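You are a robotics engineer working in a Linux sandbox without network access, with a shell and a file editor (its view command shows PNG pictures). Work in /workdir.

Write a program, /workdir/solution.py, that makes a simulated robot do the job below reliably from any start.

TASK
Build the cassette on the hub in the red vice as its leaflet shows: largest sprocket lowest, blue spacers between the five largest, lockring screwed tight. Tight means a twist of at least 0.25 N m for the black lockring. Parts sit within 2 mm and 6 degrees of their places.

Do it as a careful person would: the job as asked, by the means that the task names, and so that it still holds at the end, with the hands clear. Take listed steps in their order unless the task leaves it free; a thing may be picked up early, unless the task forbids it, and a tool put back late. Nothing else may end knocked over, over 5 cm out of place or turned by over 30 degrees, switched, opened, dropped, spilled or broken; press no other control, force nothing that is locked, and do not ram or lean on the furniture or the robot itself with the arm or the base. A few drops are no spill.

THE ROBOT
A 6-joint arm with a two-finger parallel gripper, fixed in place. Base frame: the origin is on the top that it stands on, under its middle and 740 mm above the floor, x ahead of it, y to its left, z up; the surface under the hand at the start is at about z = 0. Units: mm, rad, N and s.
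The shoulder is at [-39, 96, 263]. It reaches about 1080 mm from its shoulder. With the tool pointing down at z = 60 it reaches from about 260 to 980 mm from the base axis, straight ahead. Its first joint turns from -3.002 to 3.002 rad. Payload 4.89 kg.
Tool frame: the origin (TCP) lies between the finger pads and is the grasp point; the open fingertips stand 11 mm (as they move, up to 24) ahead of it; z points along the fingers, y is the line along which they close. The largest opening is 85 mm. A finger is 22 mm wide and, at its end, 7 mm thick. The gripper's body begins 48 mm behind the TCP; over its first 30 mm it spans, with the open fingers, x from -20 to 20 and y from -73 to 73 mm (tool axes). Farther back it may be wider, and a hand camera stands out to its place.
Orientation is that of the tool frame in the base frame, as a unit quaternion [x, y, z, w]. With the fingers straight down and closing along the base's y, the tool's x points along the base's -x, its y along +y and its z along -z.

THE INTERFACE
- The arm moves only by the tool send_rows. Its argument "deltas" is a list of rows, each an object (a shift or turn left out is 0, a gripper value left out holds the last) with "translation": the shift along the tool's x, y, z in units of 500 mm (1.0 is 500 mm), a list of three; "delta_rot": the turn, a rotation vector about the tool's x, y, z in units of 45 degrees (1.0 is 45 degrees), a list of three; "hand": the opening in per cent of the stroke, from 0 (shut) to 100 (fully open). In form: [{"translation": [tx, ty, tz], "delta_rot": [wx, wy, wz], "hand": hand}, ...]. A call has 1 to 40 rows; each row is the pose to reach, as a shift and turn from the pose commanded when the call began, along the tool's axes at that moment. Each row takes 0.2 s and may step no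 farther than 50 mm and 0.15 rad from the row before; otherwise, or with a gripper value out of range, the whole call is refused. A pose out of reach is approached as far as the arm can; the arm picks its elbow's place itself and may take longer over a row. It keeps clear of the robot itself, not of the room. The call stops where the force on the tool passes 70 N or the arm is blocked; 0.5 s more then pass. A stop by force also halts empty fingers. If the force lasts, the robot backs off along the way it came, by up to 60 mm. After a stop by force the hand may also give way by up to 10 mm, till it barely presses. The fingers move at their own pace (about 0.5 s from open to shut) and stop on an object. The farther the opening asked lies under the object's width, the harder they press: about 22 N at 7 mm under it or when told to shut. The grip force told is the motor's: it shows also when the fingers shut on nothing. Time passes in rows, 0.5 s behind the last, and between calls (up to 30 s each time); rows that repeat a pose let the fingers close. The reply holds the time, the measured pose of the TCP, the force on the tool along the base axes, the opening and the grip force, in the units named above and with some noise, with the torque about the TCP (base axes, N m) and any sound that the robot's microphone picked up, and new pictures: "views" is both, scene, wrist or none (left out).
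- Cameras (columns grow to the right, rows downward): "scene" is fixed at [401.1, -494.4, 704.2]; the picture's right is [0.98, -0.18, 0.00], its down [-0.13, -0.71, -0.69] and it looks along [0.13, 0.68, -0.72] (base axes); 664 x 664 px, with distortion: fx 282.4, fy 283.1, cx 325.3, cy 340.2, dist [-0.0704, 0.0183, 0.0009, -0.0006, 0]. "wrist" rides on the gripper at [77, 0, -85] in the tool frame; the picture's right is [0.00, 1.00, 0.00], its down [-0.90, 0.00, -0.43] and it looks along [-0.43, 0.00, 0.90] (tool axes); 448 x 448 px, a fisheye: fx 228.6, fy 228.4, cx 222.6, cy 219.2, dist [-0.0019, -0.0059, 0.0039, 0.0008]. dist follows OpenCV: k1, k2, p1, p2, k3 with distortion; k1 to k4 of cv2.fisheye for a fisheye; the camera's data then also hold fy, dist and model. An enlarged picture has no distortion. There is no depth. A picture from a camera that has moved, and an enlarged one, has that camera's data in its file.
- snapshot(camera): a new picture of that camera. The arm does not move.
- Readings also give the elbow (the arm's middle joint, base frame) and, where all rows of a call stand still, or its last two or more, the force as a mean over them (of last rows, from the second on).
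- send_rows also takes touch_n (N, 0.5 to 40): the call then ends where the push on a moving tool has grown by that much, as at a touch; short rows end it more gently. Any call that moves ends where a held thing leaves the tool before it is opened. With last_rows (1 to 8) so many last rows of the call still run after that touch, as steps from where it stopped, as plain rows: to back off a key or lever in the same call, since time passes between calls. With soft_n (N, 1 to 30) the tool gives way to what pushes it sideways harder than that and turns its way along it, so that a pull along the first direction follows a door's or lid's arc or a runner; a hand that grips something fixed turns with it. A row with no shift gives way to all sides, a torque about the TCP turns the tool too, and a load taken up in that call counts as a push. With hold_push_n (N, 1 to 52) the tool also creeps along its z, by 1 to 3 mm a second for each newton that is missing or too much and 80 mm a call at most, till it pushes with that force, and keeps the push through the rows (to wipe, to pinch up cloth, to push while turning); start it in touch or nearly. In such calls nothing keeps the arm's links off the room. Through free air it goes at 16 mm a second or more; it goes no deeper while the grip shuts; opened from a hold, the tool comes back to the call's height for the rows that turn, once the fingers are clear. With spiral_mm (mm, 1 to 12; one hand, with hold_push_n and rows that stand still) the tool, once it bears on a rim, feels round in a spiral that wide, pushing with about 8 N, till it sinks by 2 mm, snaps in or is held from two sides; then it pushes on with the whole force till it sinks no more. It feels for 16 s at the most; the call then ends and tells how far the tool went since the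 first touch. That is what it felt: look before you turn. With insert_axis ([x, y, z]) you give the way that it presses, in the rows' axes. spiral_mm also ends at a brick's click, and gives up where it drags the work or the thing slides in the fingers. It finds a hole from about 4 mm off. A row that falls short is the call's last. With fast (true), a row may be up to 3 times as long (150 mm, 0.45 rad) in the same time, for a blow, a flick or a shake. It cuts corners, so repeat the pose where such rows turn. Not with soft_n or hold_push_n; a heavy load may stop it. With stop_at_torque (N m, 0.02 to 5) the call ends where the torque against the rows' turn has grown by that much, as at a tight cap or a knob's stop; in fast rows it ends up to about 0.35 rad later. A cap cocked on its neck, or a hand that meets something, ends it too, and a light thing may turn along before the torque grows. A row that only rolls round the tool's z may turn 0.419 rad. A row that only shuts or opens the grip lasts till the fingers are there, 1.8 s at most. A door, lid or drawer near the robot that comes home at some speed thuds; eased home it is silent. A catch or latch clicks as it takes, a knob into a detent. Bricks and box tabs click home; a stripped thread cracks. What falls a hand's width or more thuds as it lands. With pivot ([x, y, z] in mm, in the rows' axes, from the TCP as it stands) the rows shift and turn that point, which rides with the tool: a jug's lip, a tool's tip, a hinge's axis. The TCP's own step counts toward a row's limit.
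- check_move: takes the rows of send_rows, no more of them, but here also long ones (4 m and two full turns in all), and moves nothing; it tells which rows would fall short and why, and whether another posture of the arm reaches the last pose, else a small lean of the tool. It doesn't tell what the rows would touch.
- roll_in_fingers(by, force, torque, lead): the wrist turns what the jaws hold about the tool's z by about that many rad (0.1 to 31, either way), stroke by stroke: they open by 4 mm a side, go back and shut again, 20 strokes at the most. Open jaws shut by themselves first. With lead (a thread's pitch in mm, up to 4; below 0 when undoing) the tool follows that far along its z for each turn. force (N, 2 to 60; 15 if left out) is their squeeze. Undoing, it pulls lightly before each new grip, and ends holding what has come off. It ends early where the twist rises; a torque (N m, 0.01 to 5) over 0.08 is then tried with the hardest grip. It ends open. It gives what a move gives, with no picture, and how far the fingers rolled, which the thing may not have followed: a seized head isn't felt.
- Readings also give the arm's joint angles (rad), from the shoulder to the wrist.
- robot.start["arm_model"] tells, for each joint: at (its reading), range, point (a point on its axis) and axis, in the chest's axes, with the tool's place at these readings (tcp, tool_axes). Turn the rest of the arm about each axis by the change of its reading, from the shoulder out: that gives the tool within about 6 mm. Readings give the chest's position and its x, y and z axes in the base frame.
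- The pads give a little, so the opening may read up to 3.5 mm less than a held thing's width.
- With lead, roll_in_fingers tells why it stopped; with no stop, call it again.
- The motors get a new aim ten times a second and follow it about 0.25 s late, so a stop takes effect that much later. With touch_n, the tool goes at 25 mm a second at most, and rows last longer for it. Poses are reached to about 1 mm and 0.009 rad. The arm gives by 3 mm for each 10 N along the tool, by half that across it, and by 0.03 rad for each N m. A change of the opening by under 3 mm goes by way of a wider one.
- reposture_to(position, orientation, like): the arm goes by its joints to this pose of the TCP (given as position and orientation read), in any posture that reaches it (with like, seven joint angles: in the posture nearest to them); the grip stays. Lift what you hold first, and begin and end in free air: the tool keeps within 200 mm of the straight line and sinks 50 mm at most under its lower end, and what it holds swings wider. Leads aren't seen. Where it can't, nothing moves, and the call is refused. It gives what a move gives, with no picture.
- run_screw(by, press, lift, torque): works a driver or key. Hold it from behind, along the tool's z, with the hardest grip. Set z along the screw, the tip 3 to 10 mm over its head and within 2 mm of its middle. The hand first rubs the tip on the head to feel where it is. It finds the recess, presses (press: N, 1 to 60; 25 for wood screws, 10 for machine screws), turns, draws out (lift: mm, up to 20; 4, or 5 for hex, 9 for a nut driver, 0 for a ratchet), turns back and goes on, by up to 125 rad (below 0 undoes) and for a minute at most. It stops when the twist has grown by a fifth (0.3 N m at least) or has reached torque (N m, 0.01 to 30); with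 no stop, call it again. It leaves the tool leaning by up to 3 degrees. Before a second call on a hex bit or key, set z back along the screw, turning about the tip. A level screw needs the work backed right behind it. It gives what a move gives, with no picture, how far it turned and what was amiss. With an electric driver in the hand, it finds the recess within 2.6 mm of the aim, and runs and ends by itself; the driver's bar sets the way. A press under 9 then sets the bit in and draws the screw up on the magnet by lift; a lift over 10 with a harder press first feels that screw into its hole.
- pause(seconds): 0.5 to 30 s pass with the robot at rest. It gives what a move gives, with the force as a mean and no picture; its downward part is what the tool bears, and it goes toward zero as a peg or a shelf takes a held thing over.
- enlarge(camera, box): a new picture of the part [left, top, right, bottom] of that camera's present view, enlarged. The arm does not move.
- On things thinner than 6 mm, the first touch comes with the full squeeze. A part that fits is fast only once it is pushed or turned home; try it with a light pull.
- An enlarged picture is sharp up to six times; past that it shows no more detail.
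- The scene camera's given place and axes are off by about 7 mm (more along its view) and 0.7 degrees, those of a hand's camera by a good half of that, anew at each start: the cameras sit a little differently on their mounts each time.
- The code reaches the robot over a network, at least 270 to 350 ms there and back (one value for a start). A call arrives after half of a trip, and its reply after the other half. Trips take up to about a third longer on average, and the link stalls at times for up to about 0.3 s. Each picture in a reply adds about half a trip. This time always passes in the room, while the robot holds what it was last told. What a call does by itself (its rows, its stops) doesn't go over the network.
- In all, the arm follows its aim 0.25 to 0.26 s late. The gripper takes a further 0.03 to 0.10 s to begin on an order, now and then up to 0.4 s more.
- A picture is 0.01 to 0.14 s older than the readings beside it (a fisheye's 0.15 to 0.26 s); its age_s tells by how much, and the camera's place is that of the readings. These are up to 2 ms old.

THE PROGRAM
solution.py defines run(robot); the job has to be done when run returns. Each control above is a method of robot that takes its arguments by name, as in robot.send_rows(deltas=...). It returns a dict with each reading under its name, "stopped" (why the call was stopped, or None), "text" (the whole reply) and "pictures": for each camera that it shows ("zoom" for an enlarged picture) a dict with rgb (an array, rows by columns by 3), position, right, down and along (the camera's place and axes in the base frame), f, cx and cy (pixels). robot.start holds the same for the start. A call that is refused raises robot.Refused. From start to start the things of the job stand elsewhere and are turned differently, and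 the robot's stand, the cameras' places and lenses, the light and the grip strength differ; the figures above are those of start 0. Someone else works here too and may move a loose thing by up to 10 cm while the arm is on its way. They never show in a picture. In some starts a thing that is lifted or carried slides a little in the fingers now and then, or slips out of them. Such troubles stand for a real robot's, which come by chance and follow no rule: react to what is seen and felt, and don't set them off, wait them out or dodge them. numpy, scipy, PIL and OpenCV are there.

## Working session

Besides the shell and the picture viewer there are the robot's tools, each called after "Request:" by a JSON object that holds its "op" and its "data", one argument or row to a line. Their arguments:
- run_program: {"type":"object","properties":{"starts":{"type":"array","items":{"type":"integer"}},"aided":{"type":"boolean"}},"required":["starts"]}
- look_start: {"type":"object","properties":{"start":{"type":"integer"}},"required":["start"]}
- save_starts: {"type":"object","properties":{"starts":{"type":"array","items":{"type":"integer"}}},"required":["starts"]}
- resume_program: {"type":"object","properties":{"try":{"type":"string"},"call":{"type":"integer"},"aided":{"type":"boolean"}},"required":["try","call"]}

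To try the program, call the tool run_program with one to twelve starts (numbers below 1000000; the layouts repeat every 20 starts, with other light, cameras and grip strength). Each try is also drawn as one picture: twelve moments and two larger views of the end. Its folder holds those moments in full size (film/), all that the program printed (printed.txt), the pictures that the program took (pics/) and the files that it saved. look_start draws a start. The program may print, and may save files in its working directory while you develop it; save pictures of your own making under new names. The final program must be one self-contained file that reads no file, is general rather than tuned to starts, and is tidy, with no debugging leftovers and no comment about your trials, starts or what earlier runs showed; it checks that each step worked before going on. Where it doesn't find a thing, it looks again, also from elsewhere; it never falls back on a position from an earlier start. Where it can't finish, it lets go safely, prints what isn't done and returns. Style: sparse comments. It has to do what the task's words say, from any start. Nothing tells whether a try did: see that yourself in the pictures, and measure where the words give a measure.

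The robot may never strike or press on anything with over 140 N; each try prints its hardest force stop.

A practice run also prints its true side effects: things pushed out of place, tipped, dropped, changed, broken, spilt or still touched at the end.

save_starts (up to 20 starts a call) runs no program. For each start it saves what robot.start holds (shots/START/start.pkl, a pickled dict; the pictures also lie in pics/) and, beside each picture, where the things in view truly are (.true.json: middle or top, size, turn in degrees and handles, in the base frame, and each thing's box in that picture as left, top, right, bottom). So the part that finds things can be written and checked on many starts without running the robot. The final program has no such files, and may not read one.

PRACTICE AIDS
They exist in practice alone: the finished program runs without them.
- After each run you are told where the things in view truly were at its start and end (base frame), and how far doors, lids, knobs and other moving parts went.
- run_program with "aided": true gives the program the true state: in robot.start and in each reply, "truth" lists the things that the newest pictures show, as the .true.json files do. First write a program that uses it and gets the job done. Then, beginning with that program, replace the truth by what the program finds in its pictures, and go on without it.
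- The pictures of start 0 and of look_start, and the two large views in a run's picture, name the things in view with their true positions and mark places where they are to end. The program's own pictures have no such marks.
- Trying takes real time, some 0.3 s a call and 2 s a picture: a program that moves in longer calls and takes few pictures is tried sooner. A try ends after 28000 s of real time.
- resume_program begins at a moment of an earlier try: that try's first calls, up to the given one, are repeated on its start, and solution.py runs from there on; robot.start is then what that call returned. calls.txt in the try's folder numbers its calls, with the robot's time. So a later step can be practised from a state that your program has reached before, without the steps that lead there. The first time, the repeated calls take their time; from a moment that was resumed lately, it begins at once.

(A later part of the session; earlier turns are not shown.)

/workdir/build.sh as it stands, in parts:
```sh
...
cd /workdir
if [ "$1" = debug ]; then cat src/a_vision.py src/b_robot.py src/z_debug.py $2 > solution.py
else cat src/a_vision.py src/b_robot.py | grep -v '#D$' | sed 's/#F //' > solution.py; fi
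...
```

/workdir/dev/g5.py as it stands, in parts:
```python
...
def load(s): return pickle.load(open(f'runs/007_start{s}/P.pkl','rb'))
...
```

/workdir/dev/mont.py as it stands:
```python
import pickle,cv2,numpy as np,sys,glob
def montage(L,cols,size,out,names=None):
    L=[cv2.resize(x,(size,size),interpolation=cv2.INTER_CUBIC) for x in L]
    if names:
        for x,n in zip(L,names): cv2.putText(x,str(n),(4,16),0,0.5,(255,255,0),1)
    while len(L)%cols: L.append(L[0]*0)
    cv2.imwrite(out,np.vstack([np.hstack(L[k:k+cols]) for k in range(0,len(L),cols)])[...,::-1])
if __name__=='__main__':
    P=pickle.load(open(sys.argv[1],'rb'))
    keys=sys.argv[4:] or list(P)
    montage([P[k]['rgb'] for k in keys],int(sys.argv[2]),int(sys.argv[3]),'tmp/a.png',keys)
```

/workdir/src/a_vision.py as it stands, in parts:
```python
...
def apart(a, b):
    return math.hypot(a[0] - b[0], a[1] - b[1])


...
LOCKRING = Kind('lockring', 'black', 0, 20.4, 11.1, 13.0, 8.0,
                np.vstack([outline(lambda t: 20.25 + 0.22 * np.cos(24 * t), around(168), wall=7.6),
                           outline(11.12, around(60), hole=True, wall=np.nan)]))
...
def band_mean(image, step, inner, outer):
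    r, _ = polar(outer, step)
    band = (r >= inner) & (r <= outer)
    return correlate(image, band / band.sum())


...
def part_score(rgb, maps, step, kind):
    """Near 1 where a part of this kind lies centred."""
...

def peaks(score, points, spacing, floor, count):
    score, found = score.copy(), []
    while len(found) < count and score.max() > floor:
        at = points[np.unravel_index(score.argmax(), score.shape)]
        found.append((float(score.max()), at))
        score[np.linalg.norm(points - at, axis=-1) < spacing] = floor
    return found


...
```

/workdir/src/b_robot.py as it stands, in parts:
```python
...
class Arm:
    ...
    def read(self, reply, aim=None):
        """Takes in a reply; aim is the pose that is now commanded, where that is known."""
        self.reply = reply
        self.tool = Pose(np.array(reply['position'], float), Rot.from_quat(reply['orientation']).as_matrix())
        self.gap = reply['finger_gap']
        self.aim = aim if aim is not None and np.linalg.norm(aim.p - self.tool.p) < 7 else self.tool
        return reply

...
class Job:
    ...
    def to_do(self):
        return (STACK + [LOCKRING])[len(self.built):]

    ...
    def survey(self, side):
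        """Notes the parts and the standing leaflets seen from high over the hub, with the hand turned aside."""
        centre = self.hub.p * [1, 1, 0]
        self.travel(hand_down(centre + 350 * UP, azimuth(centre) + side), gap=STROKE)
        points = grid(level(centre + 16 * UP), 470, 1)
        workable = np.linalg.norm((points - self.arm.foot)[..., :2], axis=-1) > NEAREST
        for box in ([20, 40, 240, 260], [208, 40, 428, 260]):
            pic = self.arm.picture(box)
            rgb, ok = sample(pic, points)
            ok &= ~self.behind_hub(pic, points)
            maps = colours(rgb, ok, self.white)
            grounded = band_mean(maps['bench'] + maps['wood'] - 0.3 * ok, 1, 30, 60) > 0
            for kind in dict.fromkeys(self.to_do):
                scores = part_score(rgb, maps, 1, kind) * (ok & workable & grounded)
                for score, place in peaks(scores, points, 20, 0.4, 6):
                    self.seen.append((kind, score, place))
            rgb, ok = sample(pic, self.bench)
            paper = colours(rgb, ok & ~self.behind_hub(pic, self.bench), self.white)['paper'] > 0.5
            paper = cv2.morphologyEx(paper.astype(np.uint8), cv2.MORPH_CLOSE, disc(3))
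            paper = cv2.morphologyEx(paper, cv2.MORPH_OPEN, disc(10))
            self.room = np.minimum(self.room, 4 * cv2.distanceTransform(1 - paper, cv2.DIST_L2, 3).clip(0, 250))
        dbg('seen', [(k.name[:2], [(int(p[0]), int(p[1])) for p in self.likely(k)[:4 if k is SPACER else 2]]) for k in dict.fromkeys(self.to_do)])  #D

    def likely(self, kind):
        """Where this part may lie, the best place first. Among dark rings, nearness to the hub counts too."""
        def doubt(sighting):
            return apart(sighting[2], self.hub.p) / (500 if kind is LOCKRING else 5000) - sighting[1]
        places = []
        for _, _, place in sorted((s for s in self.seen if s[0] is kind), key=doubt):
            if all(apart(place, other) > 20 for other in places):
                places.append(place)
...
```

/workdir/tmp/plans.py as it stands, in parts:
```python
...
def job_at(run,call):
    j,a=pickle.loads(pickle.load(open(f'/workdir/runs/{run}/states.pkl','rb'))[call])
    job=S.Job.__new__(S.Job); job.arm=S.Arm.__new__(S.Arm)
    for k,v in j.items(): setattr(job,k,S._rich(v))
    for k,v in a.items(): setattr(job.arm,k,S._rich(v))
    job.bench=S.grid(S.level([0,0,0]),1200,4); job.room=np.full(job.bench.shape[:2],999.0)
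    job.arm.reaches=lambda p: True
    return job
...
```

```bash
cd /workdir && sed -n 380,700p src/b_robot.py; cat src/z_debug.py; cat tmp/x4.py; cat tmp/surv.py; cat tmp/plans.py
```

```text
            yaws = (rails or 0.0) + np.arange(36) * math.tau / 36
        leans = (0, 0.2, -0.2, 0.35, -0.35) + (0.55, -0.55) * part.tilted
        if hugs_ground(kind, part):
            yaws, leans = yaws + math.pi / kind.teeth / (1 + kind.teeth % 2), (0.3, -0.3)
        out = kind.radius + np.linspace(2, 13, 12)
        tips = np.array([[[x, side * y, 0] for x in range(-11, 12) for y in out] for side in (1, -1)])

        def footing(yaw):
            """How free the ground is where the fingertips would come down."""
            rgb, ok = sample(pic, tips @ turn('z', yaw).T + part.p)
            under = colours(rgb, ok, self.white)
            score = 30 * ((under['bench'] + under['wood']).mean() - 1)
            if rails is None:
                clutter = np.log(rgb.mean(-1) + 5).std(1).max()
                slope = abs(math.sin(yaw - azimuth(part.normal))) if part.tilted else 0.0
                return score - 100 * clutter - 60 * slope
            off = abs(wrap(yaw - rails, math.pi))
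            return score - 5 * off - 10 * max(0.0, 14 - (kind.width / 2 * math.cos(off) - 11 * math.sin(off)))

        def merit(plan):
            yaw, lean = plan
            tool = self.grasp_pose(kind, part, yaw, lean)
            clearance, twist = self.clearance(tool, kind.width + 10), abs(wrist_turn(tool))
            score = min(clearance, 20) + 3 * min(clearance - 6, 0) - 45 * abs(lean) - 3 * twist - 100 * (twist > 2.6)
            if kind.teeth:
                score -= 15 * (abs(wrap(yaw + self.hub.yaw - part.yaw - azimuth(self.hub.p))) > 2.4)
            return score + footing(yaw) - 25 * sum(abs(wrap(yaw - bad, math.pi)) < 0.4 for bad in self.bad_grips)
        plans = sorted(((yaw, lean) for yaw in yaws for lean in leans), key=merit, reverse=True)
        for plan in plans[:12]:
            if self.arm.reaches(self.grasp_pose(kind, part, *plan)):
                dbg(' plan', deg(plan[0]), plan[1], 'rails', None if rails is None else deg(rails), 'merit', merit(plan), 'clear', self.clearance(self.grasp_pose(kind, part, *plan), kind.width + 10))  #D
                return plan
        raise Trouble(f'the {kind.name} is out of reach')

    def straddle(self, kind, part, grasp):
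        """Brings the open fingers down on both sides of a part; how far below its top they get."""
        arm = self.arm
        # The fingers reach farther as they shut, so close to the ground the open ones first feel for it.
        low = lies_low(kind, part)
        opening = min(kind.width + (6 if low else 10), STROKE)
        growth = fingertips(kind.width) - fingertips(opening)
        arm.move(grasp.shifted(9 * part.normal), step=5, touch_n=4, gap=opening)
        for _ in range(3):
            reached = arm.move(arm.trimmed(grasp.shifted(-growth * low * part.normal)), step=2, touch_n=4)
            miss = grasp.R.T @ (arm.tool.p - grasp.p)
            if low or not reached or (abs(miss[2]) < 0.7 and abs(miss).max() < 1.6):
                break
        dbg(' down', miss, reached)  #D
        if low or not reached:
            arm.move(arm.aim.shifted(growth * part.normal), step=2)
        return kind.bite if reached else kind.bite + miss[2] - growth

    def pick(self, kind, part, pic):
        """Takes up a part and gives its pose in the hand."""
        arm = self.arm
        plan = self.plan_grasp(kind, part, pic)
        opening = min(kind.width + 10, STROKE)
        near = self.grasp_pose(kind, part, *plan).shifted(25 * part.normal)
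        self.travel(self.overhead(near), gap=opening)
        guard = {'touch_n': 8} if self.clearance(near.shifted(-25 * part.normal), opening) < 8 else {}
        if not arm.move(near, **guard):
            self.bad_grips.append(plan[0])
            raise Mishap('the way to it is blocked')
        seen, quality = self.refit(arm.look(part.p, kind.radius + 8), kind, part, 6)
        dbg(' again', seen.p, deg(seen.yaw), deg(seen.tilt), quality)  #D
        if quality < 0.4 or (kind.teeth and abs(wrap(seen.yaw - part.yaw, math.tau / kind.teeth)) > 0.06):
            raise Mishap('it has moved')
        grasp = self.grasp_pose(kind, seen, *plan)
        depth = self.straddle(kind, seen, grasp)
        if depth < 2.0 and seen.tilted:
            depth = self.straddle(kind, seen, grasp.shifted(4 * heading(azimuth(seen.normal)) - 4 * seen.tilt * UP))
        if depth > 0.8:
            arm.grip(kind.width - 6)
        dbg(' gripped', arm.gap, kind.width, arm.reply['grip_force'], (arm.tool.inverse() * seen).p, arm.reply['contact_force'])  #D
        if not self.holding(kind):
            self.bad_grips.append(plan[0])
            raise Mishap('the fingers did not get hold of it')
        self.taken = arm.aim
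        self.seen = [s for s in self.seen if apart(s[2], part.p) > 20]
        held = arm.tool.inverse() * seen
        held.p[1] = 0.0
        if not lies_low(kind, seen):
            arm.grip(0)
        self.carry(kind, arm.move(arm.aim.shifted(12 * UP), step=4))
        if lies_low(kind, seen) and not hugs_ground(kind, seen):
            arm.grip(0)
            dbg(' shut', arm.gap - kind.width, arm.reply['grip_force'])  #D
            self.carry(kind)
        return held

    def holding(self, kind):
        return kind.width - 5 < self.arm.gap < 2 * kind.radius + 2 and self.arm.reply['grip_force'] > 5

    def carry(self, kind, arrived=True):
        if not self.holding(kind):
            raise Mishap('it slipped out')
        if not arrived:
            raise Mishap('the arm was stopped')

    def let_go(self, kind):
        """Lays a held part back where it was taken from, and lifts the open hand clear."""
        arm = self.arm
        if self.taken is not None and self.holding(kind):
            self.travel(self.taken.shifted(30 * UP))
            arm.move(self.taken, step=3, touch_n=3)
            self.seen.append((kind, 1.0, self.taken.p))
        if arm.gap < kind.width + 4:
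            arm.grip(min(kind.width + 10, STROKE))
        self.taken = None
        self.rise()

    def rise(self):
        if self.arm.aim.p[2] < self.cruise - 3:
            self.arm.move(self.overhead(self.arm.aim))

    # ------------------------------------------------------------ putting on

    def in_hand(self, kind, held, search):
        """Measures afresh how a part lies between the fingers."""
        arm = self.arm
        pic = arm.look((arm.tool * held).p, kind.radius + search + 2)
        guess = arm.tool * held
        pose, quality = self.refit(pic, kind, guess, search)
        dbg(' in hand', (arm.tool.inverse() * pose).p, 'moved', (arm.tool.inverse() * pose).p - held.p, 'tilt', deg(pose.tilt), 'dyaw', deg(wrap(pose.yaw - guess.yaw)), quality, arm.gap)  #D
        if quality < 0.4:
            raise Mishap('it has shifted in the fingers')
        return arm.tool.inverse() * pose

    def onto_hub(self, kind, held, yaw, underside):
        """The tool's pose that sets the held part level on the hub's axis, its underside at that height."""
        return level([self.hub.p[0], self.hub.p[1], underside + kind.height], yaw) * held.inverse()

    def part_yaw(self, kind, held):
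        """A sprocket goes on turned as the leaflet draws it, or by whole splines from that."""
        if kind.teeth:
            yaws = self.hub.yaw + SPLINE * np.array([0, 1, -1, 2, -2, 3, -3, 4, -4])
            return next(y for y in yaws if abs(wrist_turn(self.onto_hub(kind, held, y, 0))) < 2.5)
        tool = self.arm.tool
        return (tool * held).yaw + wrap(azimuth(self.hub.p) - tool.yaw)

    def lowest(self, kind, held):
        """How low a held part's underside can go before it seats or the fingertips meet a sprocket."""
        if kind is LOCKRING:
            return self.hub.p[2]
        corners = np.array([[x, y * self.arm.gap / 2, fingertips(self.arm.gap)] for x in (-11, 11) for y in (-1, 1)])
        overhang = -((corners - held.p) @ held.R[:, 2]).min() - kind.height
        if self.built and self.built[-1] is SPACER:
            overhang -= SPACER.height
        return self.stack_top + (max(overhang, 0.0) if self.built else 0.0)

    def lower(self, kind, held, yaw):
        """Lowers a held part from just over the hub; whether it is far enough on to be let go."""
        arm, top, lowest = self.arm, self.hub.p[2], self.lowest(kind, held)

        def underside():
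            return (arm.tool * held).p[2] - kind.height
        arm.move(*(arm.trimmed(self.onto_hub(kind, held, yaw, z)) for z in (max(top, lowest) + 1.5, lowest - 1.5)),
                 step=2, touch_n=5)
        dbg(' lowered: top', underside() - top, 'lowest', underside() - lowest, 'xy', ((arm.tool * held).p - self.hub.p)[:2], arm.reply['contact_force'])  #D
        if lowest < top + 0.7 and underside() > min(lowest + 0.6, top - 2) and self.holding(kind):
            arm.feel_in(2)
            dbg(' felt: top', underside() - top, 'lowest', underside() - lowest, 'xy', ((arm.tool * held).p - self.hub.p)[:2], arm.reply['contact_force'])  #D
        if lowest + 1.5 < underside() < top - 3 and self.holding(kind):
            arm.move(arm.aim.shifted((lowest - 1 - underside()) * UP), step=2, touch_n=8)
            dbg(' pushed: lowest', underside() - lowest)  #D
        self.carry(kind)
        return apart((arm.tool * held).p, self.hub.p) < 2.5 and underside() < max(top - 3, lowest + 0.8)

    def slide_on(self, kind, held):
        """Carries a part over the axle and lets it go on the splines or the thread; gives its turn."""
        arm, top = self.arm, self.hub.p[2]
        over = self.onto_hub(kind, held, self.part_yaw(kind, held), top + AXLE_TOP + 14)
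        self.carry(kind, self.travel(over.shifted(50 * over.R[:, 0] * [1, 1, 0])))
        held = self.in_hand(kind, held, 10)
        yaw = self.part_yaw(kind, held)
        self.carry(kind, arm.move(self.onto_hub(kind, held, yaw, top + AXLE_TOP + 8)))
        for twist in (0.0, 0.04, -0.04, 0.0):
            arm.move(self.onto_hub(kind, held, yaw + twist, max(top, self.lowest(kind, held)) + 3), step=5, touch_n=4)
            self.carry(kind)
            held = self.in_hand(kind, held, 4)
            dbg(' off', (arm.tool * held).p - self.hub.p, deg(wrap((arm.tool * held).yaw - yaw)), deg((arm.tool * held).tilt))  #D
            if self.lower(kind, held, yaw + twist):
                arm.grip(min(kind.width + 9, STROKE))
                self.taken = None
                return yaw
            arm.move(arm.aim.shifted(4 * UP), step=2)
        raise Mishap('it does not go on')

    def seated(self, kind, yaw):
        """Whether the picture shows the part lying flat at its height in the stack."""
        want = level([self.hub.p[0], self.hub.p[1], self.stack_top + kind.height], yaw)
        pic = self.arm.look(want.p, kind.radius + 6)

        def visible(edges):
            return edges[~self.behind_hub(pic, placed(edges, want), 0.8)]
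        rim = visible(kind.rim)
        if kind.teeth:
            pose, quality = fit(pic, rim, want, (10, 7, 5, 3, 2))
        else:
            pose, _ = fit(pic, rim, want, (14, 10, 8), free=(2,))
            face = placed(visible(outline(kind.radius - 1, around(60))), pose)
            quality = colours(*sample(pic, face[None]), self.white)['blue'].mean()
        rise = pose.p[2] - want.p[2]
        dbg(' seated', rise, 'yaw', deg(wrap(pose.yaw - yaw)), 'tilt', deg(pose.tilt), quality, len(rim))  #D
        return quality > 0.42 and -2.6 < rise < (0.4 if kind.teeth else 2.0) and not pose.tilted

    def on_hub(self, kind):
        heights = np.linspace(self.hub.p[2], self.stack_top, 3) + kind.height
        return next(filter(None, (self.inspect(kind, self.hub.p, heights, view) for view in (0, 3, 4))), None)

    def press_home(self, kind, yaw):
        """Pushes a part down the splines with the fingertips; whether they get down to its proper height."""
        arm, gap, top = self.arm, 37.5, self.stack_top + kind.height
        centre = self.hub.p * [1, 1, 0] + fingertips(gap) * UP
        above = hand_down(centre + (self.hub.p[2] + AXLE_TOP + 5) * UP, yaw)
        arm.move(above)
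        arm.grip(gap)
        arm.move(arm.trimmed(hand_down(centre + (top - 5) * UP, yaw)), step=2, touch_n=7)
        felt = arm.tool.p[2] - fingertips(gap) - top
        dbg(' pressed', felt, arm.gap, arm.reply['contact_force'])  #D
        arm.move(above, step=8)
        arm.grip(STROKE)
        return felt < 0.5

    def seat(self, kind, yaw):
        """Checks that a part has gone all the way down, and pushes it there if it hangs."""
        if self.seated(kind, yaw):
            return
        found = self.on_hub(kind)
        if found and apart(found[0].p, self.hub.p) > 1.5:
            raise Mishap('it lies askew on the hub')
        down = any(self.press_home(kind, azimuth(self.hub.p) + side) for side in (0, 0.8, -0.8))
        if not (down and self.seated(kind, yaw)):
            raise Mishap('it is not seated')

    def put_on(self, kind, part, pic):
        if kind is not LOCKRING:
            self.seat(kind, self.slide_on(kind, self.pick(kind, part, pic)))
            return
        if apart(part.p, self.hub.p) > 1.5:
            self.slide_on(kind, self.pick(kind, part, pic))
        self.screw_down()

    # ------------------------------------------------------------ the lockring

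    def ring_height(self, guess):
        """How far the lockring's top stands over the splines."""
        pic = self.arm.look(self.hub.p + guess * UP, 30)
        ring, quality = match_part(pic, LOCKRING, level(self.hub.p + guess * UP), self.white, 4)
        dbg(' ring', ring.p - self.hub.p, deg(ring.tilt), quality)  #D
        if quality < 0.4 or apart(ring.p, self.hub.p) > 3:
            raise Mishap('it is not on the thread')
        return ring.p[2] - self.hub.p[2]

    def screw_down(self):
        """Turns the lockring in short runs, looks at its height after each, and tightens it once it is down."""
        arm, torque = self.arm, 0.4
        height = self.ring_height(LOCKRING.height)
        for _ in range(9):
            hold = hand_down(self.hub.p + UP * (height - 5.7 + fingertips(LOCKRING.width)), arm.aim.yaw)
            arm.move(hold.shifted(3 * UP), step=8, touch_n=5, gap=52)
            arm.move(arm.trimmed(hold), step=2, touch_n=5)
            mark(self, 'roll')  #D
            left = (height - LOCKRING_HOME) / THREAD_PITCH * math.tau
            reply = arm.roll(min(12.5, left - 4)) if left > 10 else arm.roll(10.0, torque=torque)
            dbg(' rolled', reply.get('fingers rolled'), reply.get('strokes'), reply['stopped'], arm.tool.p, arm.gap)  #D
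            sunk = reply.get('fingers rolled', 0.0) / math.tau * THREAD_PITCH
            height = self.ring_height(max(height - sunk, LOCKRING_HOME))
            if reply['stopped'] and height > LOCKRING_HOME + 1.5:
                print('The lockring binds before it is down, so it is undone and started afresh.')
                arm.roll(-6.0)
                arm.grip(52)
                height = self.ring_height(height)
            elif left <= 10:
                if 'torque asked for' in reply['text']:
                    return
                torque = max(torque - 0.03, 0.31)
        raise Trouble('the lockring did not come tight')

    # ------------------------------------------------------------ the whole

    def add(self, kind):
        """Fits one part. After a mishap it is taken from wherever it then lies, which may be on the hub."""
        fallen, self.bad_grips = None, []
        for _ in range(8):
            mark(self, kind.name)  #D
            try:
                self.put_on(kind, *(fallen or self.locate(kind)))
                return
            except Mishap as mishap:
                print(f'Trying the {kind.name} again: {mishap}.')
                dbg('MISHAP', mishap)  #D
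            self.let_go(kind)
            fallen = None
            if apart(self.arm.tool.p, self.hub.p) < 130:
                fallen = self.on_hub(kind)
                if kind is not LOCKRING and self.seated(kind, (fallen[0] if fallen else self.hub).yaw):
                    return
        raise Trouble(f'the {kind.name} could not be fitted')

    def build(self):
        if self.hub is None:  #D
            self.find_hub()  #D
        #F self.find_hub()
        while self.to_do:
            kind = self.to_do[0]
            self.add(kind)
            self.built.append(kind)
        self.rise()


def run(robot):
    job = Job(robot)
    try:
        job.build()
        print('The cassette is built and its lockring is tight.')
    except (Trouble, robot.Refused) as trouble:
        print(f'Stopped: {trouble}. Not fitted:', ', '.join(kind.name for kind in job.to_do))
        if job.to_do:
            job.let_go(job.to_do[0])


import pickle as _pickle
np.set_printoptions(suppress=True, precision=2, linewidth=200)
_LOG, _PICS, _STATES = [], [], {}
RESUME = None
def deg(x): return np.round(np.degrees(x), 1)
def dbg(*a): _LOG.append(' '.join(str(round(float(x), 2)) if isinstance(x, (float, np.floating)) else str(x) for x in a))
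def keep(pic, tool):
    _PICS.append({**{k: v for k, v in pic.items() if k != 'rgb'}, 'png': cv2.imencode('.jpg', pic['rgb'], [1, 97])[1].tobytes(), 'tool': (tool.p, tool.R), 'call': _N[0]})
    _LOG.append(f'      [pic {len(_PICS) - 1}]')
_N = [0]
class _Counted:
    def __init__(self, robot): self._r = robot; self.start = robot.start; self.Refused = robot.Refused
    def __getattr__(self, name):
        f = getattr(self._r, name)
        def g(**k):
            _N[0] += 1
            return f(**k)
        return g
def _plain(v):
    if isinstance(v, Pose): return ('Pose', v.p, v.R)
    if isinstance(v, Kind): return ('Kind', v.name)
    if isinstance(v, list): return [_plain(x) for x in v]
    if isinstance(v, tuple): return ('T', [_plain(x) for x in v])
    return v
def _rich(v):
    if isinstance(v, tuple) and isinstance(v[0], str) and v[0] == 'Pose': return Pose(v[1], v[2])
    if isinstance(v, tuple) and isinstance(v[0], str) and v[0] == 'Kind': return next(k for k in KINDS if k.name == v[1])
    if isinstance(v, tuple) and isinstance(v[0], str) and v[0] == 'T': return tuple(_rich(x) for x in v[1])
    if isinstance(v, list): return [_rich(x) for x in v]
    return v
def mark(job, label):
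    dbg('==', label, 'call', _N[0], 't', job.arm.reply['time'])
    _STATES[_N[0]] = _pickle.dumps(({k: _plain(v) for k, v in vars(job).items() if k not in ('arm', 'bench', 'room')},
        {k: _plain(v) if k != 'reply' else {a: b for a, b in v.items() if a != 'pictures'} for k, v in vars(job.arm).items() if k != 'robot'}))
def restore(job):
    j, a = _pickle.loads(_pickle.load(open(f'/workdir/runs/{RESUME[0]}/states.pkl', 'rb'))[RESUME[1]])
    for k, v in j.items(): setattr(job, k, _rich(v))
    for k, v in a.items(): setattr(job.arm, k, _rich(v))
    _N[0] = RESUME[1]
_init = Job.__init__
def _init2(self, robot):
    if RESUME:
        robot.start = dict(robot.start, pictures={'wrist': None}, position=[0, 0, 0], orientation=[0, 0, 0, 1], finger_gap=0, arm_model={'point': [[60, 0, 0]]})
    _init(self, robot)
    if RESUME: restore(self)
Job.__init__ = _init2
_run = run
def run(robot):
    _LOG.clear(); _PICS.clear()
    try:
        _run(_Counted(robot))
    finally:
        open('log.txt', 'w').write('\n'.join(_LOG).replace('\n      [pic', ' [pic') + '\n')
        _pickle.dump(_PICS, open('pics.pkl', 'wb'))
        _pickle.dump(_STATES, open('states.pkl', 'wb'))

# dev only: lay parts down off their rails, to practise the tilted grip
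_pick = Job.pick
_DONE = {}
_rd = rail_direction
_LAST = [None]
def rail_direction(*a):
    _LAST[0] = _rd(*a)
    return _LAST[0]
def _pick2(self, kind, part, pic):
    n = len(self.built)
    _LAST[0] = None
    held = _pick(self, kind, part, pic)
    if n in _DONE or kind.height > 6 or _LAST[0] is None: return held
    arm = self.arm
    _DONE[n] = True
    rng = np.random.default_rng(int(self.hub.p[0] * 1e4) + 977 * n)
    if rng.random() < 0.35: return held
    across = heading(_LAST[0] + math.pi / 2) * rng.choice([-1, 1])
    if across @ (part.p - self.hub.p) < 0 and apart(part.p, self.hub.p) < 130: across = -across
    by = rng.uniform(13, kind.radius + 6)
    if apart(part.p + by * across, arm.foot) < 290: across = -across
    dbg('SABOTAGE', 0, by)
    arm.move(arm.aim.shifted(by * across), step=10)
    arm.move(arm.aim.shifted(-5 * UP), step=2, touch_n=3)
    arm.grip(min(kind.width + 8, STROKE))
    arm.move(arm.aim.shifted(10 * UP))
    raise Mishap('it slipped out')
Job.pick = _pick2
import sys,re,glob,time; sys.path.insert(0,'/workdir/tmp')
from plans import *
from multiprocessing import Pool
import cv2
CASES=[('036_start2',(238,393)),('036_start5',(325,364)),('036_start9',(263,233)),('036_start17',(344,208))]
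def teeth2(image,step,kind,scale,ang):
    n=int(kind.radius*max(scale,1)/step); y,x=np.mgrid[-n:n+1,-n:n+1]*step
    z=(x+1j*y)*np.exp(-1j*ang); z=z.real/scale+1j*z.imag; r,t=abs(z),np.angle(z)
    band=np.clip(2-abs(r-kind.radius+2.5),0,1); band/=band.sum()
    wave=band*np.exp(1j*kind.teeth*t); wave-=band*wave.sum()
    power=(S.correlate(image,wave.real)**2+S.correlate(image,wave.imag)**2).sum(-1)
    spread=S.correlate((image**2).sum(-1),band)-(S.correlate(image,band)**2).sum(-1)
    return np.sqrt(2*power/(spread.clip(0)+0.15))
def one(c):
    run,true=c; L=open(f'/workdir/runs/{run}/log.txt').read(); tail=L[L.rindex('== '):]
    call=int(re.search(r'call (\d+)',tail).group(1)); job=job_at(run,call); kind=job.to_do[0]; P=load(run)
    ks=[]
    lines=tail.split('\n')
    for a,b in zip(lines,lines[1:]):
        if b.startswith('seen'): ks+= [int(k) for k in re.findall(r'\[pic (\d+)\]',a)][-2:]
    points=S.grid(S.level(job.hub.p*[1,1,0]+16*S.UP),470,1); near=np.linalg.norm(points[...,:2]-true,axis=-1)<8; out=[]
    for k in ks[:8]:
        rgb,ok=S.sample(P[k],points); ok&=~job.behind_hub(P[k],points)
        if not ok[near].all(): continue
        maps=S.colours(rgb,ok,job.white); gr=(S.band_mean(maps['bench']+maps['wood']-0.3*ok,1,30,60)>0)*ok
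        im=np.sqrt(rgb+4); t=time.time()
        s0=teeth2(im,1,kind,1,0)*gr
        s1=np.max([teeth2(im,1,kind,sc,a) for sc in (0.8,0.9,1.12) for a in np.arange(4)*math.pi/4],0)*gr
        t=time.time()-t
        g=maps['grey']; blob=(S.band_mean(g,1,19,kind.radius-5)-S.band_mean(g,1,0,11)-S.band_mean(g,1,kind.radius+6,kind.radius+12))*gr
        far=np.linalg.norm(points[...,:2]-true,axis=-1)>25
        rank=lambda s:len(S.peaks(s*far,points,20,s[near].max(),20))
        out.append(f"  {k}: plain {s0[near].max():.2f}/{s0[far].max():.2f} squashed {s1[near].max():.2f}/{s1[far].max():.2f} blob {blob[near].max():.2f}/{blob[far].max():.2f} rank {rank(blob)} t{t:.0f}")
    return run+'\n'+'\n'.join(out)
if __name__=='__main__':
    with Pool(4) as p:
        for o in p.map(one,CASES): print(o)
import sys,pickle,types,math
sys.path.insert(0,'/workdir/dev'); sys.path.insert(0,'/workdir')
import numpy as np
from show import load
import importlib.util
spec=importlib.util.spec_from_file_location('S','/workdir/solution.py'); S=importlib.util.module_from_spec(spec); sys.modules['S']=S; spec.loader.exec_module(S)
def job_at(run,call):
    j,a=pickle.loads(pickle.load(open(f'/workdir/runs/{run}/states.pkl','rb'))[call])
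    job=S.Job.__new__(S.Job); job.arm=S.Arm.__new__(S.Arm)
    for k,v in j.items(): setattr(job,k,S._rich(v))
    for k,v in a.items(): setattr(job.arm,k,S._rich(v))
    job.bench=S.grid(S.level([0,0,0]),1200,4); job.room=np.full(job.bench.shape[:2],999.0)
    job.arm.reaches=lambda p: True
    return job
if __name__=='__main__':
    run,call,k=sys.argv[1],int(sys.argv[2]),int(sys.argv[3])
    job=job_at(run,call); P=load(run); pic=P[k]; kind=job.to_do[0]
    place=job.likely(kind)[0]
    part,q=S.match_part(pic,kind,S.level([place[0],place[1],kind.rest]),job.white,18)
    print(kind.name,part.p,S.deg(part.yaw),q, 'rails',S.deg(S.rail_direction(pic,part,kind,job.white)))
    gaps = part.yaw + np.arange(kind.teeth) * math.tau / kind.teeth if kind.teeth else np.arange(36)*math.tau/36
    for yaw in sorted(np.mod(gaps+math.pi/2,math.tau)):
        print(S.deg(yaw),'twist',round(S.wrist_turn(job.grasp_pose(kind,part,yaw,0)),2),[round(job.clearance(job.grasp_pose(kind,part,yaw,l),kind.width+10),1) for l in (-.55,-.35,-.2,0,.2,.35,.55)])
```

```bash
cd /workdir && cp -r src tmp/src_036 && python3 - <<'E'
import re
a=open('src/a_vision.py').read()
a=a.replace('''def peaks(score, points, spacing, floor, count):''','''def plate_score(maps, step, kind):
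    """Near 1 where a grey plate with a bore lies, even so aslant that its teeth don't show their rhythm."""
    bands = ((19, kind.radius - 5), (0, 11), (kind.radius + 6, kind.radius + 12))
    face, bore, beside = (band_mean(maps['grey'], step, *band) for band in bands)
    return face - bore - beside


def peaks(score, points, spacing, floor, count):''')
open('src/a_vision.py','w').write(a)
b=open('src/b_robot.py').read()
b=b.replace('''                scores = part_score(rgb, maps, 1, kind) * (ok & workable & grounded)
                for score, place in peaks(scores, points, 20, 0.4, 6):
''','''                scores = part_score(rgb, maps, 1, kind)
                if kind.teeth and kind is self.to_do[0]:
                    scores = np.maximum(scores, 0.25 + 0.4 * plate_score(maps, 1, kind))
                for score, place in peaks(scores * (ok & workable & grounded), points, 20, 0.4, 8):
''')
b=b.replace('''        def doubt(sighting):
            return apart(sighting[2], self.hub.p) / (500 if kind is LOCKRING else 5000) - sighting[1]
''','''        def doubt(sighting):
            _, score, place = sighting
            likest = max(s[1] for s in self.seen if apart(s[2], place) < 10)
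            return apart(place, self.hub.p) / (500 if kind is LOCKRING else 5000) - score + max(likest - score, 0)
''')
open('src/b_robot.py','w').write(b)
E
./build.sh debug
cat > tmp/surv2.py <<'E'
import sys,re,glob,time; sys.path.insert(0,'/workdir/tmp')
from plans import *
from multiprocessing import Pool
CASES=[('036_start2',(238,393)),('036_start5',(325,364)),('036_start9',(263,233)),('036_start17',(344,208))]
def replay(job,P,ks):
    it=iter(ks)
    job.travel=lambda *a,**k:True
    job.arm.picture=lambda box:P[next(it)]
    job.seen=[]
    for _ in range(len(ks)//2): job.survey(0)
def one(c):
    run,true=c; L=open(f'/workdir/runs/{run}/log.txt').read(); tail=L[L.rindex('== '):]
    call=int(re.search(r'call (\d+)',tail).group(1)); job=job_at(run,call); kind=job.to_do[0]; P=load(run)
    ks=[]
    lines=tail.split('\n')
    for a,b in zip(lines,lines[1:]):
        if b.startswith('seen'): ks+= [int(k) for k in re.findall(r'\[pic (\d+)\]',a)][-2:]
    out=[run+' '+kind.name]
    for g in range(0,len(ks),4):
        replay(job,P,ks[g:g+4])
        pl=job.likely(kind)
        out.append('  '+' '.join(f"{'*' if S.apart(p,true)<15 else ''}({p[0]:.0f},{p[1]:.0f}):{max(s[1] for s in job.seen if s[0] is kind and S.apart(s[2],p)<10):.2f}/{max(s[1] for s in job.seen if S.apart(s[2],p)<10):.2f}" for p in pl[:5]))
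    return '\n'.join(out)
if __name__=='__main__':
    with Pool(4) as p:
        for o in p.map(one,CASES): print(o)
E
nproc; time python3 tmp/surv2.py
```

```text
2
036_start2 18-tooth sprocket
  *(239,394):0.58/0.58 (175,477):0.64/0.81 (9,373):0.41/0.41 (102,549):0.59/0.80 (321,477):0.57/0.87
  *(239,394):0.57/0.57 (192,852):0.46/0.46 (175,478):0.64/0.86 (10,374):0.44/0.44 (101,550):0.60/0.81
  *(239,394):0.55/0.55 (175,479):0.64/0.82 (101,551):0.60/0.80 (11,372):0.40/0.40 (320,477):0.58/0.83
036_start5 16-tooth sprocket
  *(327,363):0.56/0.56 (439,152):0.65/0.84 (442,256):0.60/0.84 (446,360):0.50/0.84 (649,163):0.46/0.86
  *(327,364):0.56/0.56 (439,152):0.64/0.85 (441,256):0.62/0.86 (172,262):0.41/0.41 (443,360):0.50/0.86
  *(327,364):0.54/0.54 (439,152):0.65/0.82 (442,256):0.62/0.85 (444,360):0.51/0.85 (649,163):0.49/0.82
036_start9 18-tooth sprocket
  *(265,232):0.54/0.54 (319,321):0.63/0.80 (171,307):0.41/0.41 (359,415):0.58/0.80 (371,185):0.56/0.85
  *(265,233):0.55/0.55 (319,322):0.63/0.83 (715,523):0.41/0.41 (171,307):0.42/0.42 (359,416):0.59/0.79
  *(265,233):0.54/0.54 (319,322):0.63/0.82 (360,416):0.59/0.78 (172,306):0.40/0.40 (370,187):0.56/0.84
036_start17 17-tooth sprocket
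  *(345,208):0.56/0.56 (493,128):0.63/0.79 (357,314):0.59/0.72 (220,259):0.45/0.45 (474,231):0.57/0.81
  *(345,207):0.56/0.56 (492,128):0.63/0.82 (221,259):0.46/0.46 (357,314):0.59/0.76 (474,231):0.58/0.81
  (491,128):0.63/0.74 *(346,209):0.54/0.54 (357,314):0.59/0.71 (473,231):0.61/0.76 (220,255):0.47/0.47
real	2m14.053s
user	4m20.795s
sys	0m2.140s
```

```bash
cd /workdir && diff -r tmp/src_036 src; ls runs | tail -40 | tr '\n' ' '; cat dev/show.py; ls runs/036_start6 runs/033_start3012; head -c 2500 runs/033_start3012/log.txt
```

```text
diff -r tmp/src_036/a_vision.py src/a_vision.py
296a297,303
> def plate_score(maps, step, kind):
>     """Near 1 where a grey plate with a bore lies, even so aslant that its teeth don't show their rhythm."""
>     bands = ((19, kind.radius - 5), (0, 11), (kind.radius + 6, kind.radius + 12))
>     face, bore, beside = (band_mean(maps['grey'], step, *band) for band in bands)
>     return face - bore - beside
> 
> 
diff -r tmp/src_036/b_robot.py src/b_robot.py
276,277c276,279
<                 scores = part_score(rgb, maps, 1, kind) * (ok & workable & grounded)
<                 for score, place in peaks(scores, points, 20, 0.4, 6):
---
>                 scores = part_score(rgb, maps, 1, kind)
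>                 if kind.teeth and kind is self.to_do[0]:
>                     scores = np.maximum(scores, 0.25 + 0.4 * plate_score(maps, 1, kind))
>                 for score, place in peaks(scores * (ok & workable & grounded), points, 20, 0.4, 8):
289c291,293
<             return apart(sighting[2], self.hub.p) / (500 if kind is LOCKRING else 5000) - sighting[1]
---
>             _, score, place = sighting
>             likest = max(s[1] for s in self.seen if apart(s[2], place) < 10)
>             return apart(place, self.hub.p) / (500 if kind is LOCKRING else 5000) - score + max(likest - score, 0)
032_start1014 032_start1015 032_start1016 032_start1017 032_start1018 032_start1019 032_start2000 032_start2003 032_start2006 032_start2010 033_start3006 033_start3010 033_start3012 033_start3013 033_start3016 033_start3032 033_start3052 033_start3072 034_start0 034_start1 034_start11 034_start2 034_start3 034_start4 034_start8 034_start9 035_start0 035_start1 035_start11 035_start3 035_start4 035_start9 036_start12 036_start16 036_start17 036_start19 036_start2 036_start5 036_start6 036_start9 import pickle,sys,cv2,numpy as np
sys.path.insert(0,'/workdir/dev')
from mont import montage
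def load(run):
    P=pickle.load(open(f'/workdir/runs/{run}/pics.pkl','rb'))
    for p in P: p['rgb']=cv2.imdecode(np.frombuffer(p['png'],np.uint8),1)
    return P
if __name__=='__main__':
    P=load(sys.argv[1]); ks=[int(k) for k in sys.argv[4:]]
    montage([P[k]['rgb'] for k in ks],int(sys.argv[2]),int(sys.argv[3]),'/workdir/tmp/a.png',ks)
runs/033_start3012:
calls.txt
film
film.png
log.txt
pics
pics.pkl
printed.txt
solution.py
states.pkl

runs/036_start6:
calls.txt
film
film.png
log.txt
pics
pics.pkl
printed.txt
solution.py
states.pkl
      [pic 0] [pic 1]
hub view [273.58 638.24 157.34] 45.5 0.4 0.9
    -> [272.32 638.94 157.4 ] 45.4 [ 77.    0.  -84.2] [-0.4 -0.   0. ] 0.0 [pic 2]
hub view [275.04 645.19 158.22] 45.3 0.2 0.88
    -> [274.29 643.36 148.5 ] 45.3 [ 72.45   0.01 -75.31] [-0.4 -0.1  0. ] 0.06 [pic 3]
hub view [275.16 639.54 148.54] 45.5 0.1 0.9
    -> [276.99 642.01 148.51] 45.4 [ 72.58  -2.91 -75.28] [-0.4 -0.1 -0. ] 0.04 [pic 4]
hub view [276.59 642.05 149.  ] 45.5 0.0 0.88
    -> [276.76 641.94 148.33] 45.4 [ 72.62  -2.68 -74.95] [-0.4 -0.1  0. ] 0.31 [pic 5]
hub view [276.48 642.16 148.91] 44.6 0.1 0.89
    -> [276.77 642.   148.46] 45.4 [ 72.58  -2.78 -74.98] [-0.4 -0.1  0. ] 0.35 [pic 6]
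hub view [276.43 642.12 148.05] 44.7 0.1 0.92
    -> [276.71 642.08 148.28] 45.3 [ 72.38  -2.69 -74.92] [-0.4 -0.1 -0. ] 0.41 [pic 7]
hub view [276.77 641.72 147.98] 44.6 0.1 0.91
    -> [276.67 642.03 148.12] 45.2 [ 72.34  -2.58 -74.79] [-0.4 -0.1  0. ] 0.43 [pic 8]
hub view [276.75 642.02 147.82] 45.3 0.1 0.89
    -> [276.68 642.03 148.11] 45.2 [ 72.31  -2.58 -74.81] [-0.4 -0.1  0. ] 0.46
HUB [276.68 642.03 148.11] 45.2 white [-0.01 -0.01]
== 18-tooth sprocket call 27 t 32.9 [pic 9] [pic 10]
seen [('18', [(282, 416), (196, 472)]), ('sp', [(399, 679), (548, 602), (508, 665), (469, 728)]), ('17', [(195, 475), (111, 530)]), ('16', [(109, 532), (197, 475)]), ('15', [(337, 499), (251, 555)]), ('14', [(251, 557), (166, 613)]), ('13', [(164, 615), (252, 556)]), ('12', [(473, 565), (163, 617)]), ('lo', [(352, 748), (-40, 450)])] [pic 11] [pic 12]
seen [('18', [(282, 416), (196, 473)]), ('sp', [(400, 680), (509, 666), (549, 603), (469, 729)]), ('17', [(195, 475), (284, 418)]), ('16', [(109, 532), (340, 499)]), ('15', [(338, 500), (251, 556)]), ('14', [(251, 558), (166, 613)]), ('13', [(165, 616), (252, 556)]), ('12', [(473, 565), (164, 618)]), ('lo', [(352, 749), (-36, 449)])] [pic 13]
 inspect 18-tooth sprocket [281.93 416.34  17.01] 56.1 0.8 0.96
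 plan -33.9 0 rails 146.6 merit 15.26 clear 93.88 [pic 14]
 again [281.68 416.68  16.34] 56.0 0.7 0.99
 down [-0.17 -0.22 -0.44] True
 gripped 73.8 73.99 41.0 [0.27 0.14 7.86] [0.4, -0.3, 3.5] [pic 15]
 in hand [-0.04 -0.11  7.99] moved [-0.31 -0.11  0.13] tilt 0.2 dyaw -0.1 0.85 73.8 [pic 16]
 in hand [-0.06 -0.08  8.03] moved [-0.02  0.03  0.04] tilt 0.2 dyaw 0.0 0.9 73.8
 off [-0.45  0.47  4.97] 0.0 0.2
   stopped: stopped in row 18: the force on the tool changed by as much  [276.5 641.5 128.3] [0.4, -0.1, 0.2]
 lowered: top -29.68 lowest -0.2
```

```bash
cd /workdir && cat > tmp/surv3.py <<'E'
import sys,re,glob,time,os; sys.path.insert(0,'/workdir/tmp')
from plans import *
from surv2 import replay
from multiprocessing import Pool
def one(run):
    L=open(f'/workdir/runs/{run}/log.txt').read(); tail=L[L.index('== '):]
    call=int(re.search(r'call (\d+)',tail).group(1)); job=job_at(run,call); P=load(run)
    ks=[]; lines=tail.split('\n'); old=None
    for a,b in zip(lines,lines[1:]):
        if b.startswith('seen') and len(ks)<4:
            ks+= [int(k) for k in re.findall(r'\[pic (\d+)\]',a)][-2:]; old=eval(b[5:b.index(')])]')+4])
    replay(job,P,ks); bad=[]
    for kind,(n,ps) in zip(dict.fromkeys(job.to_do),old):
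        new=job.likely(kind); m=4 if kind is S.SPACER else 1
        if not all(any(S.apart(p,q)<8 for q in new[:m]) for p in ps[:m]): bad.append((n,ps,[q[:2].round() for q in new[:m+1]]))
    return run+' '+str(bad)
if __name__=='__main__':
    runs=[os.path.basename(r) for r in sorted(glob.glob('/workdir/runs/030_*')+glob.glob('/workdir/runs/036_*')+glob.glob('/workdir/runs/033_start301[036]'))]
    with Pool(2) as p:
        for o in p.imap(one,runs): print(o,flush=True)
E
time python3 tmp/surv3.py
```

```text
030_start1000 []
030_start1001 []
030_start1002 []
030_start1003 []
030_start1004 [('lo', [(315, 820), (380, 714)], [array([381., 716.]), array([316., 821.])])]
030_start1005 []
030_start1006 []
030_start1007 []
030_start1008 []
030_start1009 []
030_start1010 [('lo', [(768, 365), (785, 274)], [array([785., 275.]), array([768., 366.])])]
030_start1011 [('16', [(448, 148), (345, 249)], [array([337., 354.]), array([345., 250.])])]
033_start3010 []
033_start3013 []
033_start3016 [('lo', [(276, 774), (350, 698)], [array([351., 699.]), array([278., 776.])])]
036_start12 []
036_start16 []
036_start17 []
036_start19 []
036_start2 []
036_start5 []
036_start6 [('lo', [(789, 311), (670, 181)], [array([671., 182.]), array([790., 312.])])]
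036_start9 []
real	5m24.969s
user	10m17.133s
sys	0m4.457s
```

```bash
cd /workdir && python3 dev/show.py 036_start6 4 330 119 120 129 130 131 132 133 134; grep -n "pic 129\|pic 13[0-4]" -A1 runs/036_start6/log.txt | cut -c1-220 | head -30; cat tmp/x2.py
```

```text
283:seen [('lo', [(764, 364), (286, 340)])] [pic 129]
284- inspect lockring [765.02 367.88   9.12] -0.4 1.3 0.78
285: plan 30.0 0 rails None merit 9.64 clear 20.88 [pic 130]
286- again [765.28 368.13   7.89] -0.4 1.7 0.69
--
289: shut -0.9 22.9 [pic 131]
290: in hand [-0.37  0.05 15.76] moved [-0.1   0.05  1.06] tilt 0.7 dyaw 0.7 0.7 39.9 [pic 132]
291- in hand [-0.4   0.03 15.91] moved [-0.04 -0.02  0.15] tilt 0.6 dyaw -0.1 0.67 39.9
--
294: felt: top -5.02 lowest -5.02 xy [-0.59 -1.81] [2.9, -2.5, 7.5] [pic 133]
295- ring [-0.73 -1.73  8.53] 1.6 0.68
--
297: rolled 10.0 5 None [650.2 256.9 172.1] 60.2 [pic 134]
298- ring [ 1.38 -1.2   8.32] 1.3 0.68


# dev only: let parts go on purpose, to practise the recovery
_pick, _seated = Job.pick, Job.seated
_DONE = {}
def _pick2(self, kind, part, pic):
    held = _pick(self, kind, part, pic)
    n = len(self.built)
    if n in _DONE: return held
    arm = self.arm
    rng = np.random.default_rng(int(abs(arm.robot.start['position'][0]) * 10) + 977 * n)
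    _DONE[n] = mode = 'flat' if kind.height < 3 and arm.robot.start['position'][0] * 10 % 2 < 9 and n % 4 == 0 else rng.choice(MODES)
    dbg('SABOTAGE', mode)
    if mode in ('none', 'press'): return held
    if mode == 'mid': arm.move(arm.aim.shifted(60 * UP))
    if mode == 'high': self.rise()
    if mode == 'axle': self.travel(self.onto_hub(kind, held, self.part_yaw(kind, held), self.hub.p[2] + AXLE_TOP + 4))
    if mode == 'flat':
        spot = self.hub.p + 300 * heading(self.hub.yaw - math.pi / 2) + (0 if kind is not SPACER else 30 + 25 * n) * heading(self.hub.yaw)
        pose = level([spot[0], spot[1], 12 + kind.height], (arm.tool * held).yaw) * held.inverse()
        self.travel(pose); arm.move(pose.shifted(-12 * UP), step=2, touch_n=4)
    arm.grip(min(kind.width + 6, STROKE))
    if mode != 'flat': arm.move(arm.aim.shifted(10 * UP))
    raise Mishap('it slipped out')
def _seated2(self, kind, yaw):
    ok = _seated(self, kind, yaw)
    if _DONE.get(len(self.built)) == 'press':
        _DONE[len(self.built)] = 'none'
        return False
    return ok
Job.pick, Job.seated = _pick2, _seated2
MODES = ['flat', 'mid', 'high', 'high', 'axle', 'none', 'none']
```

```bash
cd /workdir && cat > tmp/surv4.py <<'E'
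import sys,re,glob,time,os; sys.path.insert(0,'/workdir/tmp')
from plans import *
from surv2 import replay
from multiprocessing import Pool
def one(c):
    run,nm=c
    L=open(f'/workdir/runs/{run}/log.txt').read(); tail=L[L.index('== '):]
    call=int(re.search(r'call (\d+)',tail).group(1)); job=job_at(run,call); P=load(run)
    ks=[]; lines=tail.split('\n'); old=None
    for a,b in zip(lines,lines[1:]):
        if b.startswith('seen') and len(ks)<4:
            ks+= [int(k) for k in re.findall(r'\[pic (\d+)\]',a)][-2:]; old=eval(b[5:b.index(')])]')+4])
    replay(job,P,ks); out=[run+' hub '+str(job.hub.p.round())]
    kind=next(k for k in job.to_do if k.name[:2]==nm)
    out+= [l[:90] for l in lines if l.startswith(' inspect '+kind.name)][:3]
    for p in job.likely(kind)[:3]:
        out.append(f"   {p[:2].round()} "+str([(k.name[:2],round(s,2)) for k,s,q in job.seen if S.apart(p,q)<10]))
    return '\n'.join(out)
if __name__=='__main__':
    with Pool(2) as p:
        for o in p.imap(one,[('030_start1004','lo'),('030_start1010','lo'),('030_start1011','16'),('033_start3016','lo'),('036_start6','lo')]): print(o,flush=True)
E
time python3 tmp/surv4.py
```

```text
030_start1004 hub [277. 642. 148.]
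 inspect lockring [315.49 821.94  15.21] 8.2 0.5 0.8
   [381. 716.] [('lo', 0.48), ('18', 0.4), ('lo', 0.43), ('sp', 0.54), ('lo', 0.46)]
   [316. 821.] [('lo', 0.46)]
   [-42. 451.] [('lo', 0.41)]
030_start1010 hub [649. 258. 148.]
 inspect lockring [770.56 368.07  15.78] -1.2 1.0 0.76
   [785. 275.] [('lo', 0.5), ('lo', 0.43), ('sp', 0.45), ('lo', 0.47)]
   [768. 366.] [('lo', 0.49), ('lo', 0.43), ('lo', 0.45)]
   [868. 293.] [('18', 0.44), ('lo', 0.41), ('18', 0.43), ('sp', 0.64)]
030_start1011 hub [600. 258. 148.]
 inspect 16-tooth sprocket [448.92 151.43   3.  ] -110.3 21.0 0.4 [pic 34] [pic 35]
 inspect 16-tooth sprocket [448.76 151.85   3.92] 5.8 20.4 0.4 [pic 39]
 inspect 16-tooth sprocket [445.89 257.44  10.11] 4.0 17.0 0.32 [pic 40] [pic 41]
   [337. 354.] [('18', 0.58), ('17', 0.41), ('16', 0.57), ('15', 0.49), ('14', 0.41), ('18', 0.53)]
   [345. 250.] [('18', 0.61), ('17', 0.63), ('16', 0.57), ('15', 0.47), ('14', 0.43), ('18', 0.61), ('16', 0.46)]
   [448. 149.] [('18', 0.59), ('17', 0.51), ('16', 0.57), ('15', 0.78), ('14', 0.48), ('13', 0.4), ('12', 0.41), ('18', 0.58), ('17', 0.52), ('16', 0.58), ('15', 0.84), ('14', 0.51), ('13', 0.42), ('12', 0.42), ('18', 0.56), ('17', 0.52), ('16', 0.53), ('15', 0.78), ('14', 0.58), ('13', 0.47)]
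033_start3016 hub [277. 641. 148.]
 inspect lockring [277.02 776.88  15.81] 16.1 1.8 0.67
   [351. 699.] [('lo', 0.46), ('lo', 0.48), ('sp', 0.47), ('lo', 0.47), ('lo', 0.48)]
   [278. 776.] [('lo', 0.47), ('lo', 0.5), ('lo', 0.55)]
   [398. 770.] [('lo', 0.43), ('18', 0.41), ('lo', 0.43), ('sp', 0.66)]
036_start6 hub [650. 258. 148.]
 inspect lockring [790.33 312.57  14.53] 8.3 1.5 0.74
 inspect lockring [637.67 257.88 166.21] 3.8 30.6 0.37 [pic 122]
 inspect lockring [652.91 250.74 157.88] 0.5 25.9 0.37 [pic 123]
   [671. 182.] [('lo', 0.51), ('lo', 0.47), ('sp', 0.42), ('lo', 0.46), ('lo', 0.43)]
   [790. 312.] [('lo', 0.52), ('lo', 0.51), ('lo', 0.57)]
   [751. 209.] [('lo', 0.46), ('lo', 0.42), ('sp', 0.53), ('lo', 0.44)]
real	1m16.440s
user	2m9.248s
sys	0m1.232s
```

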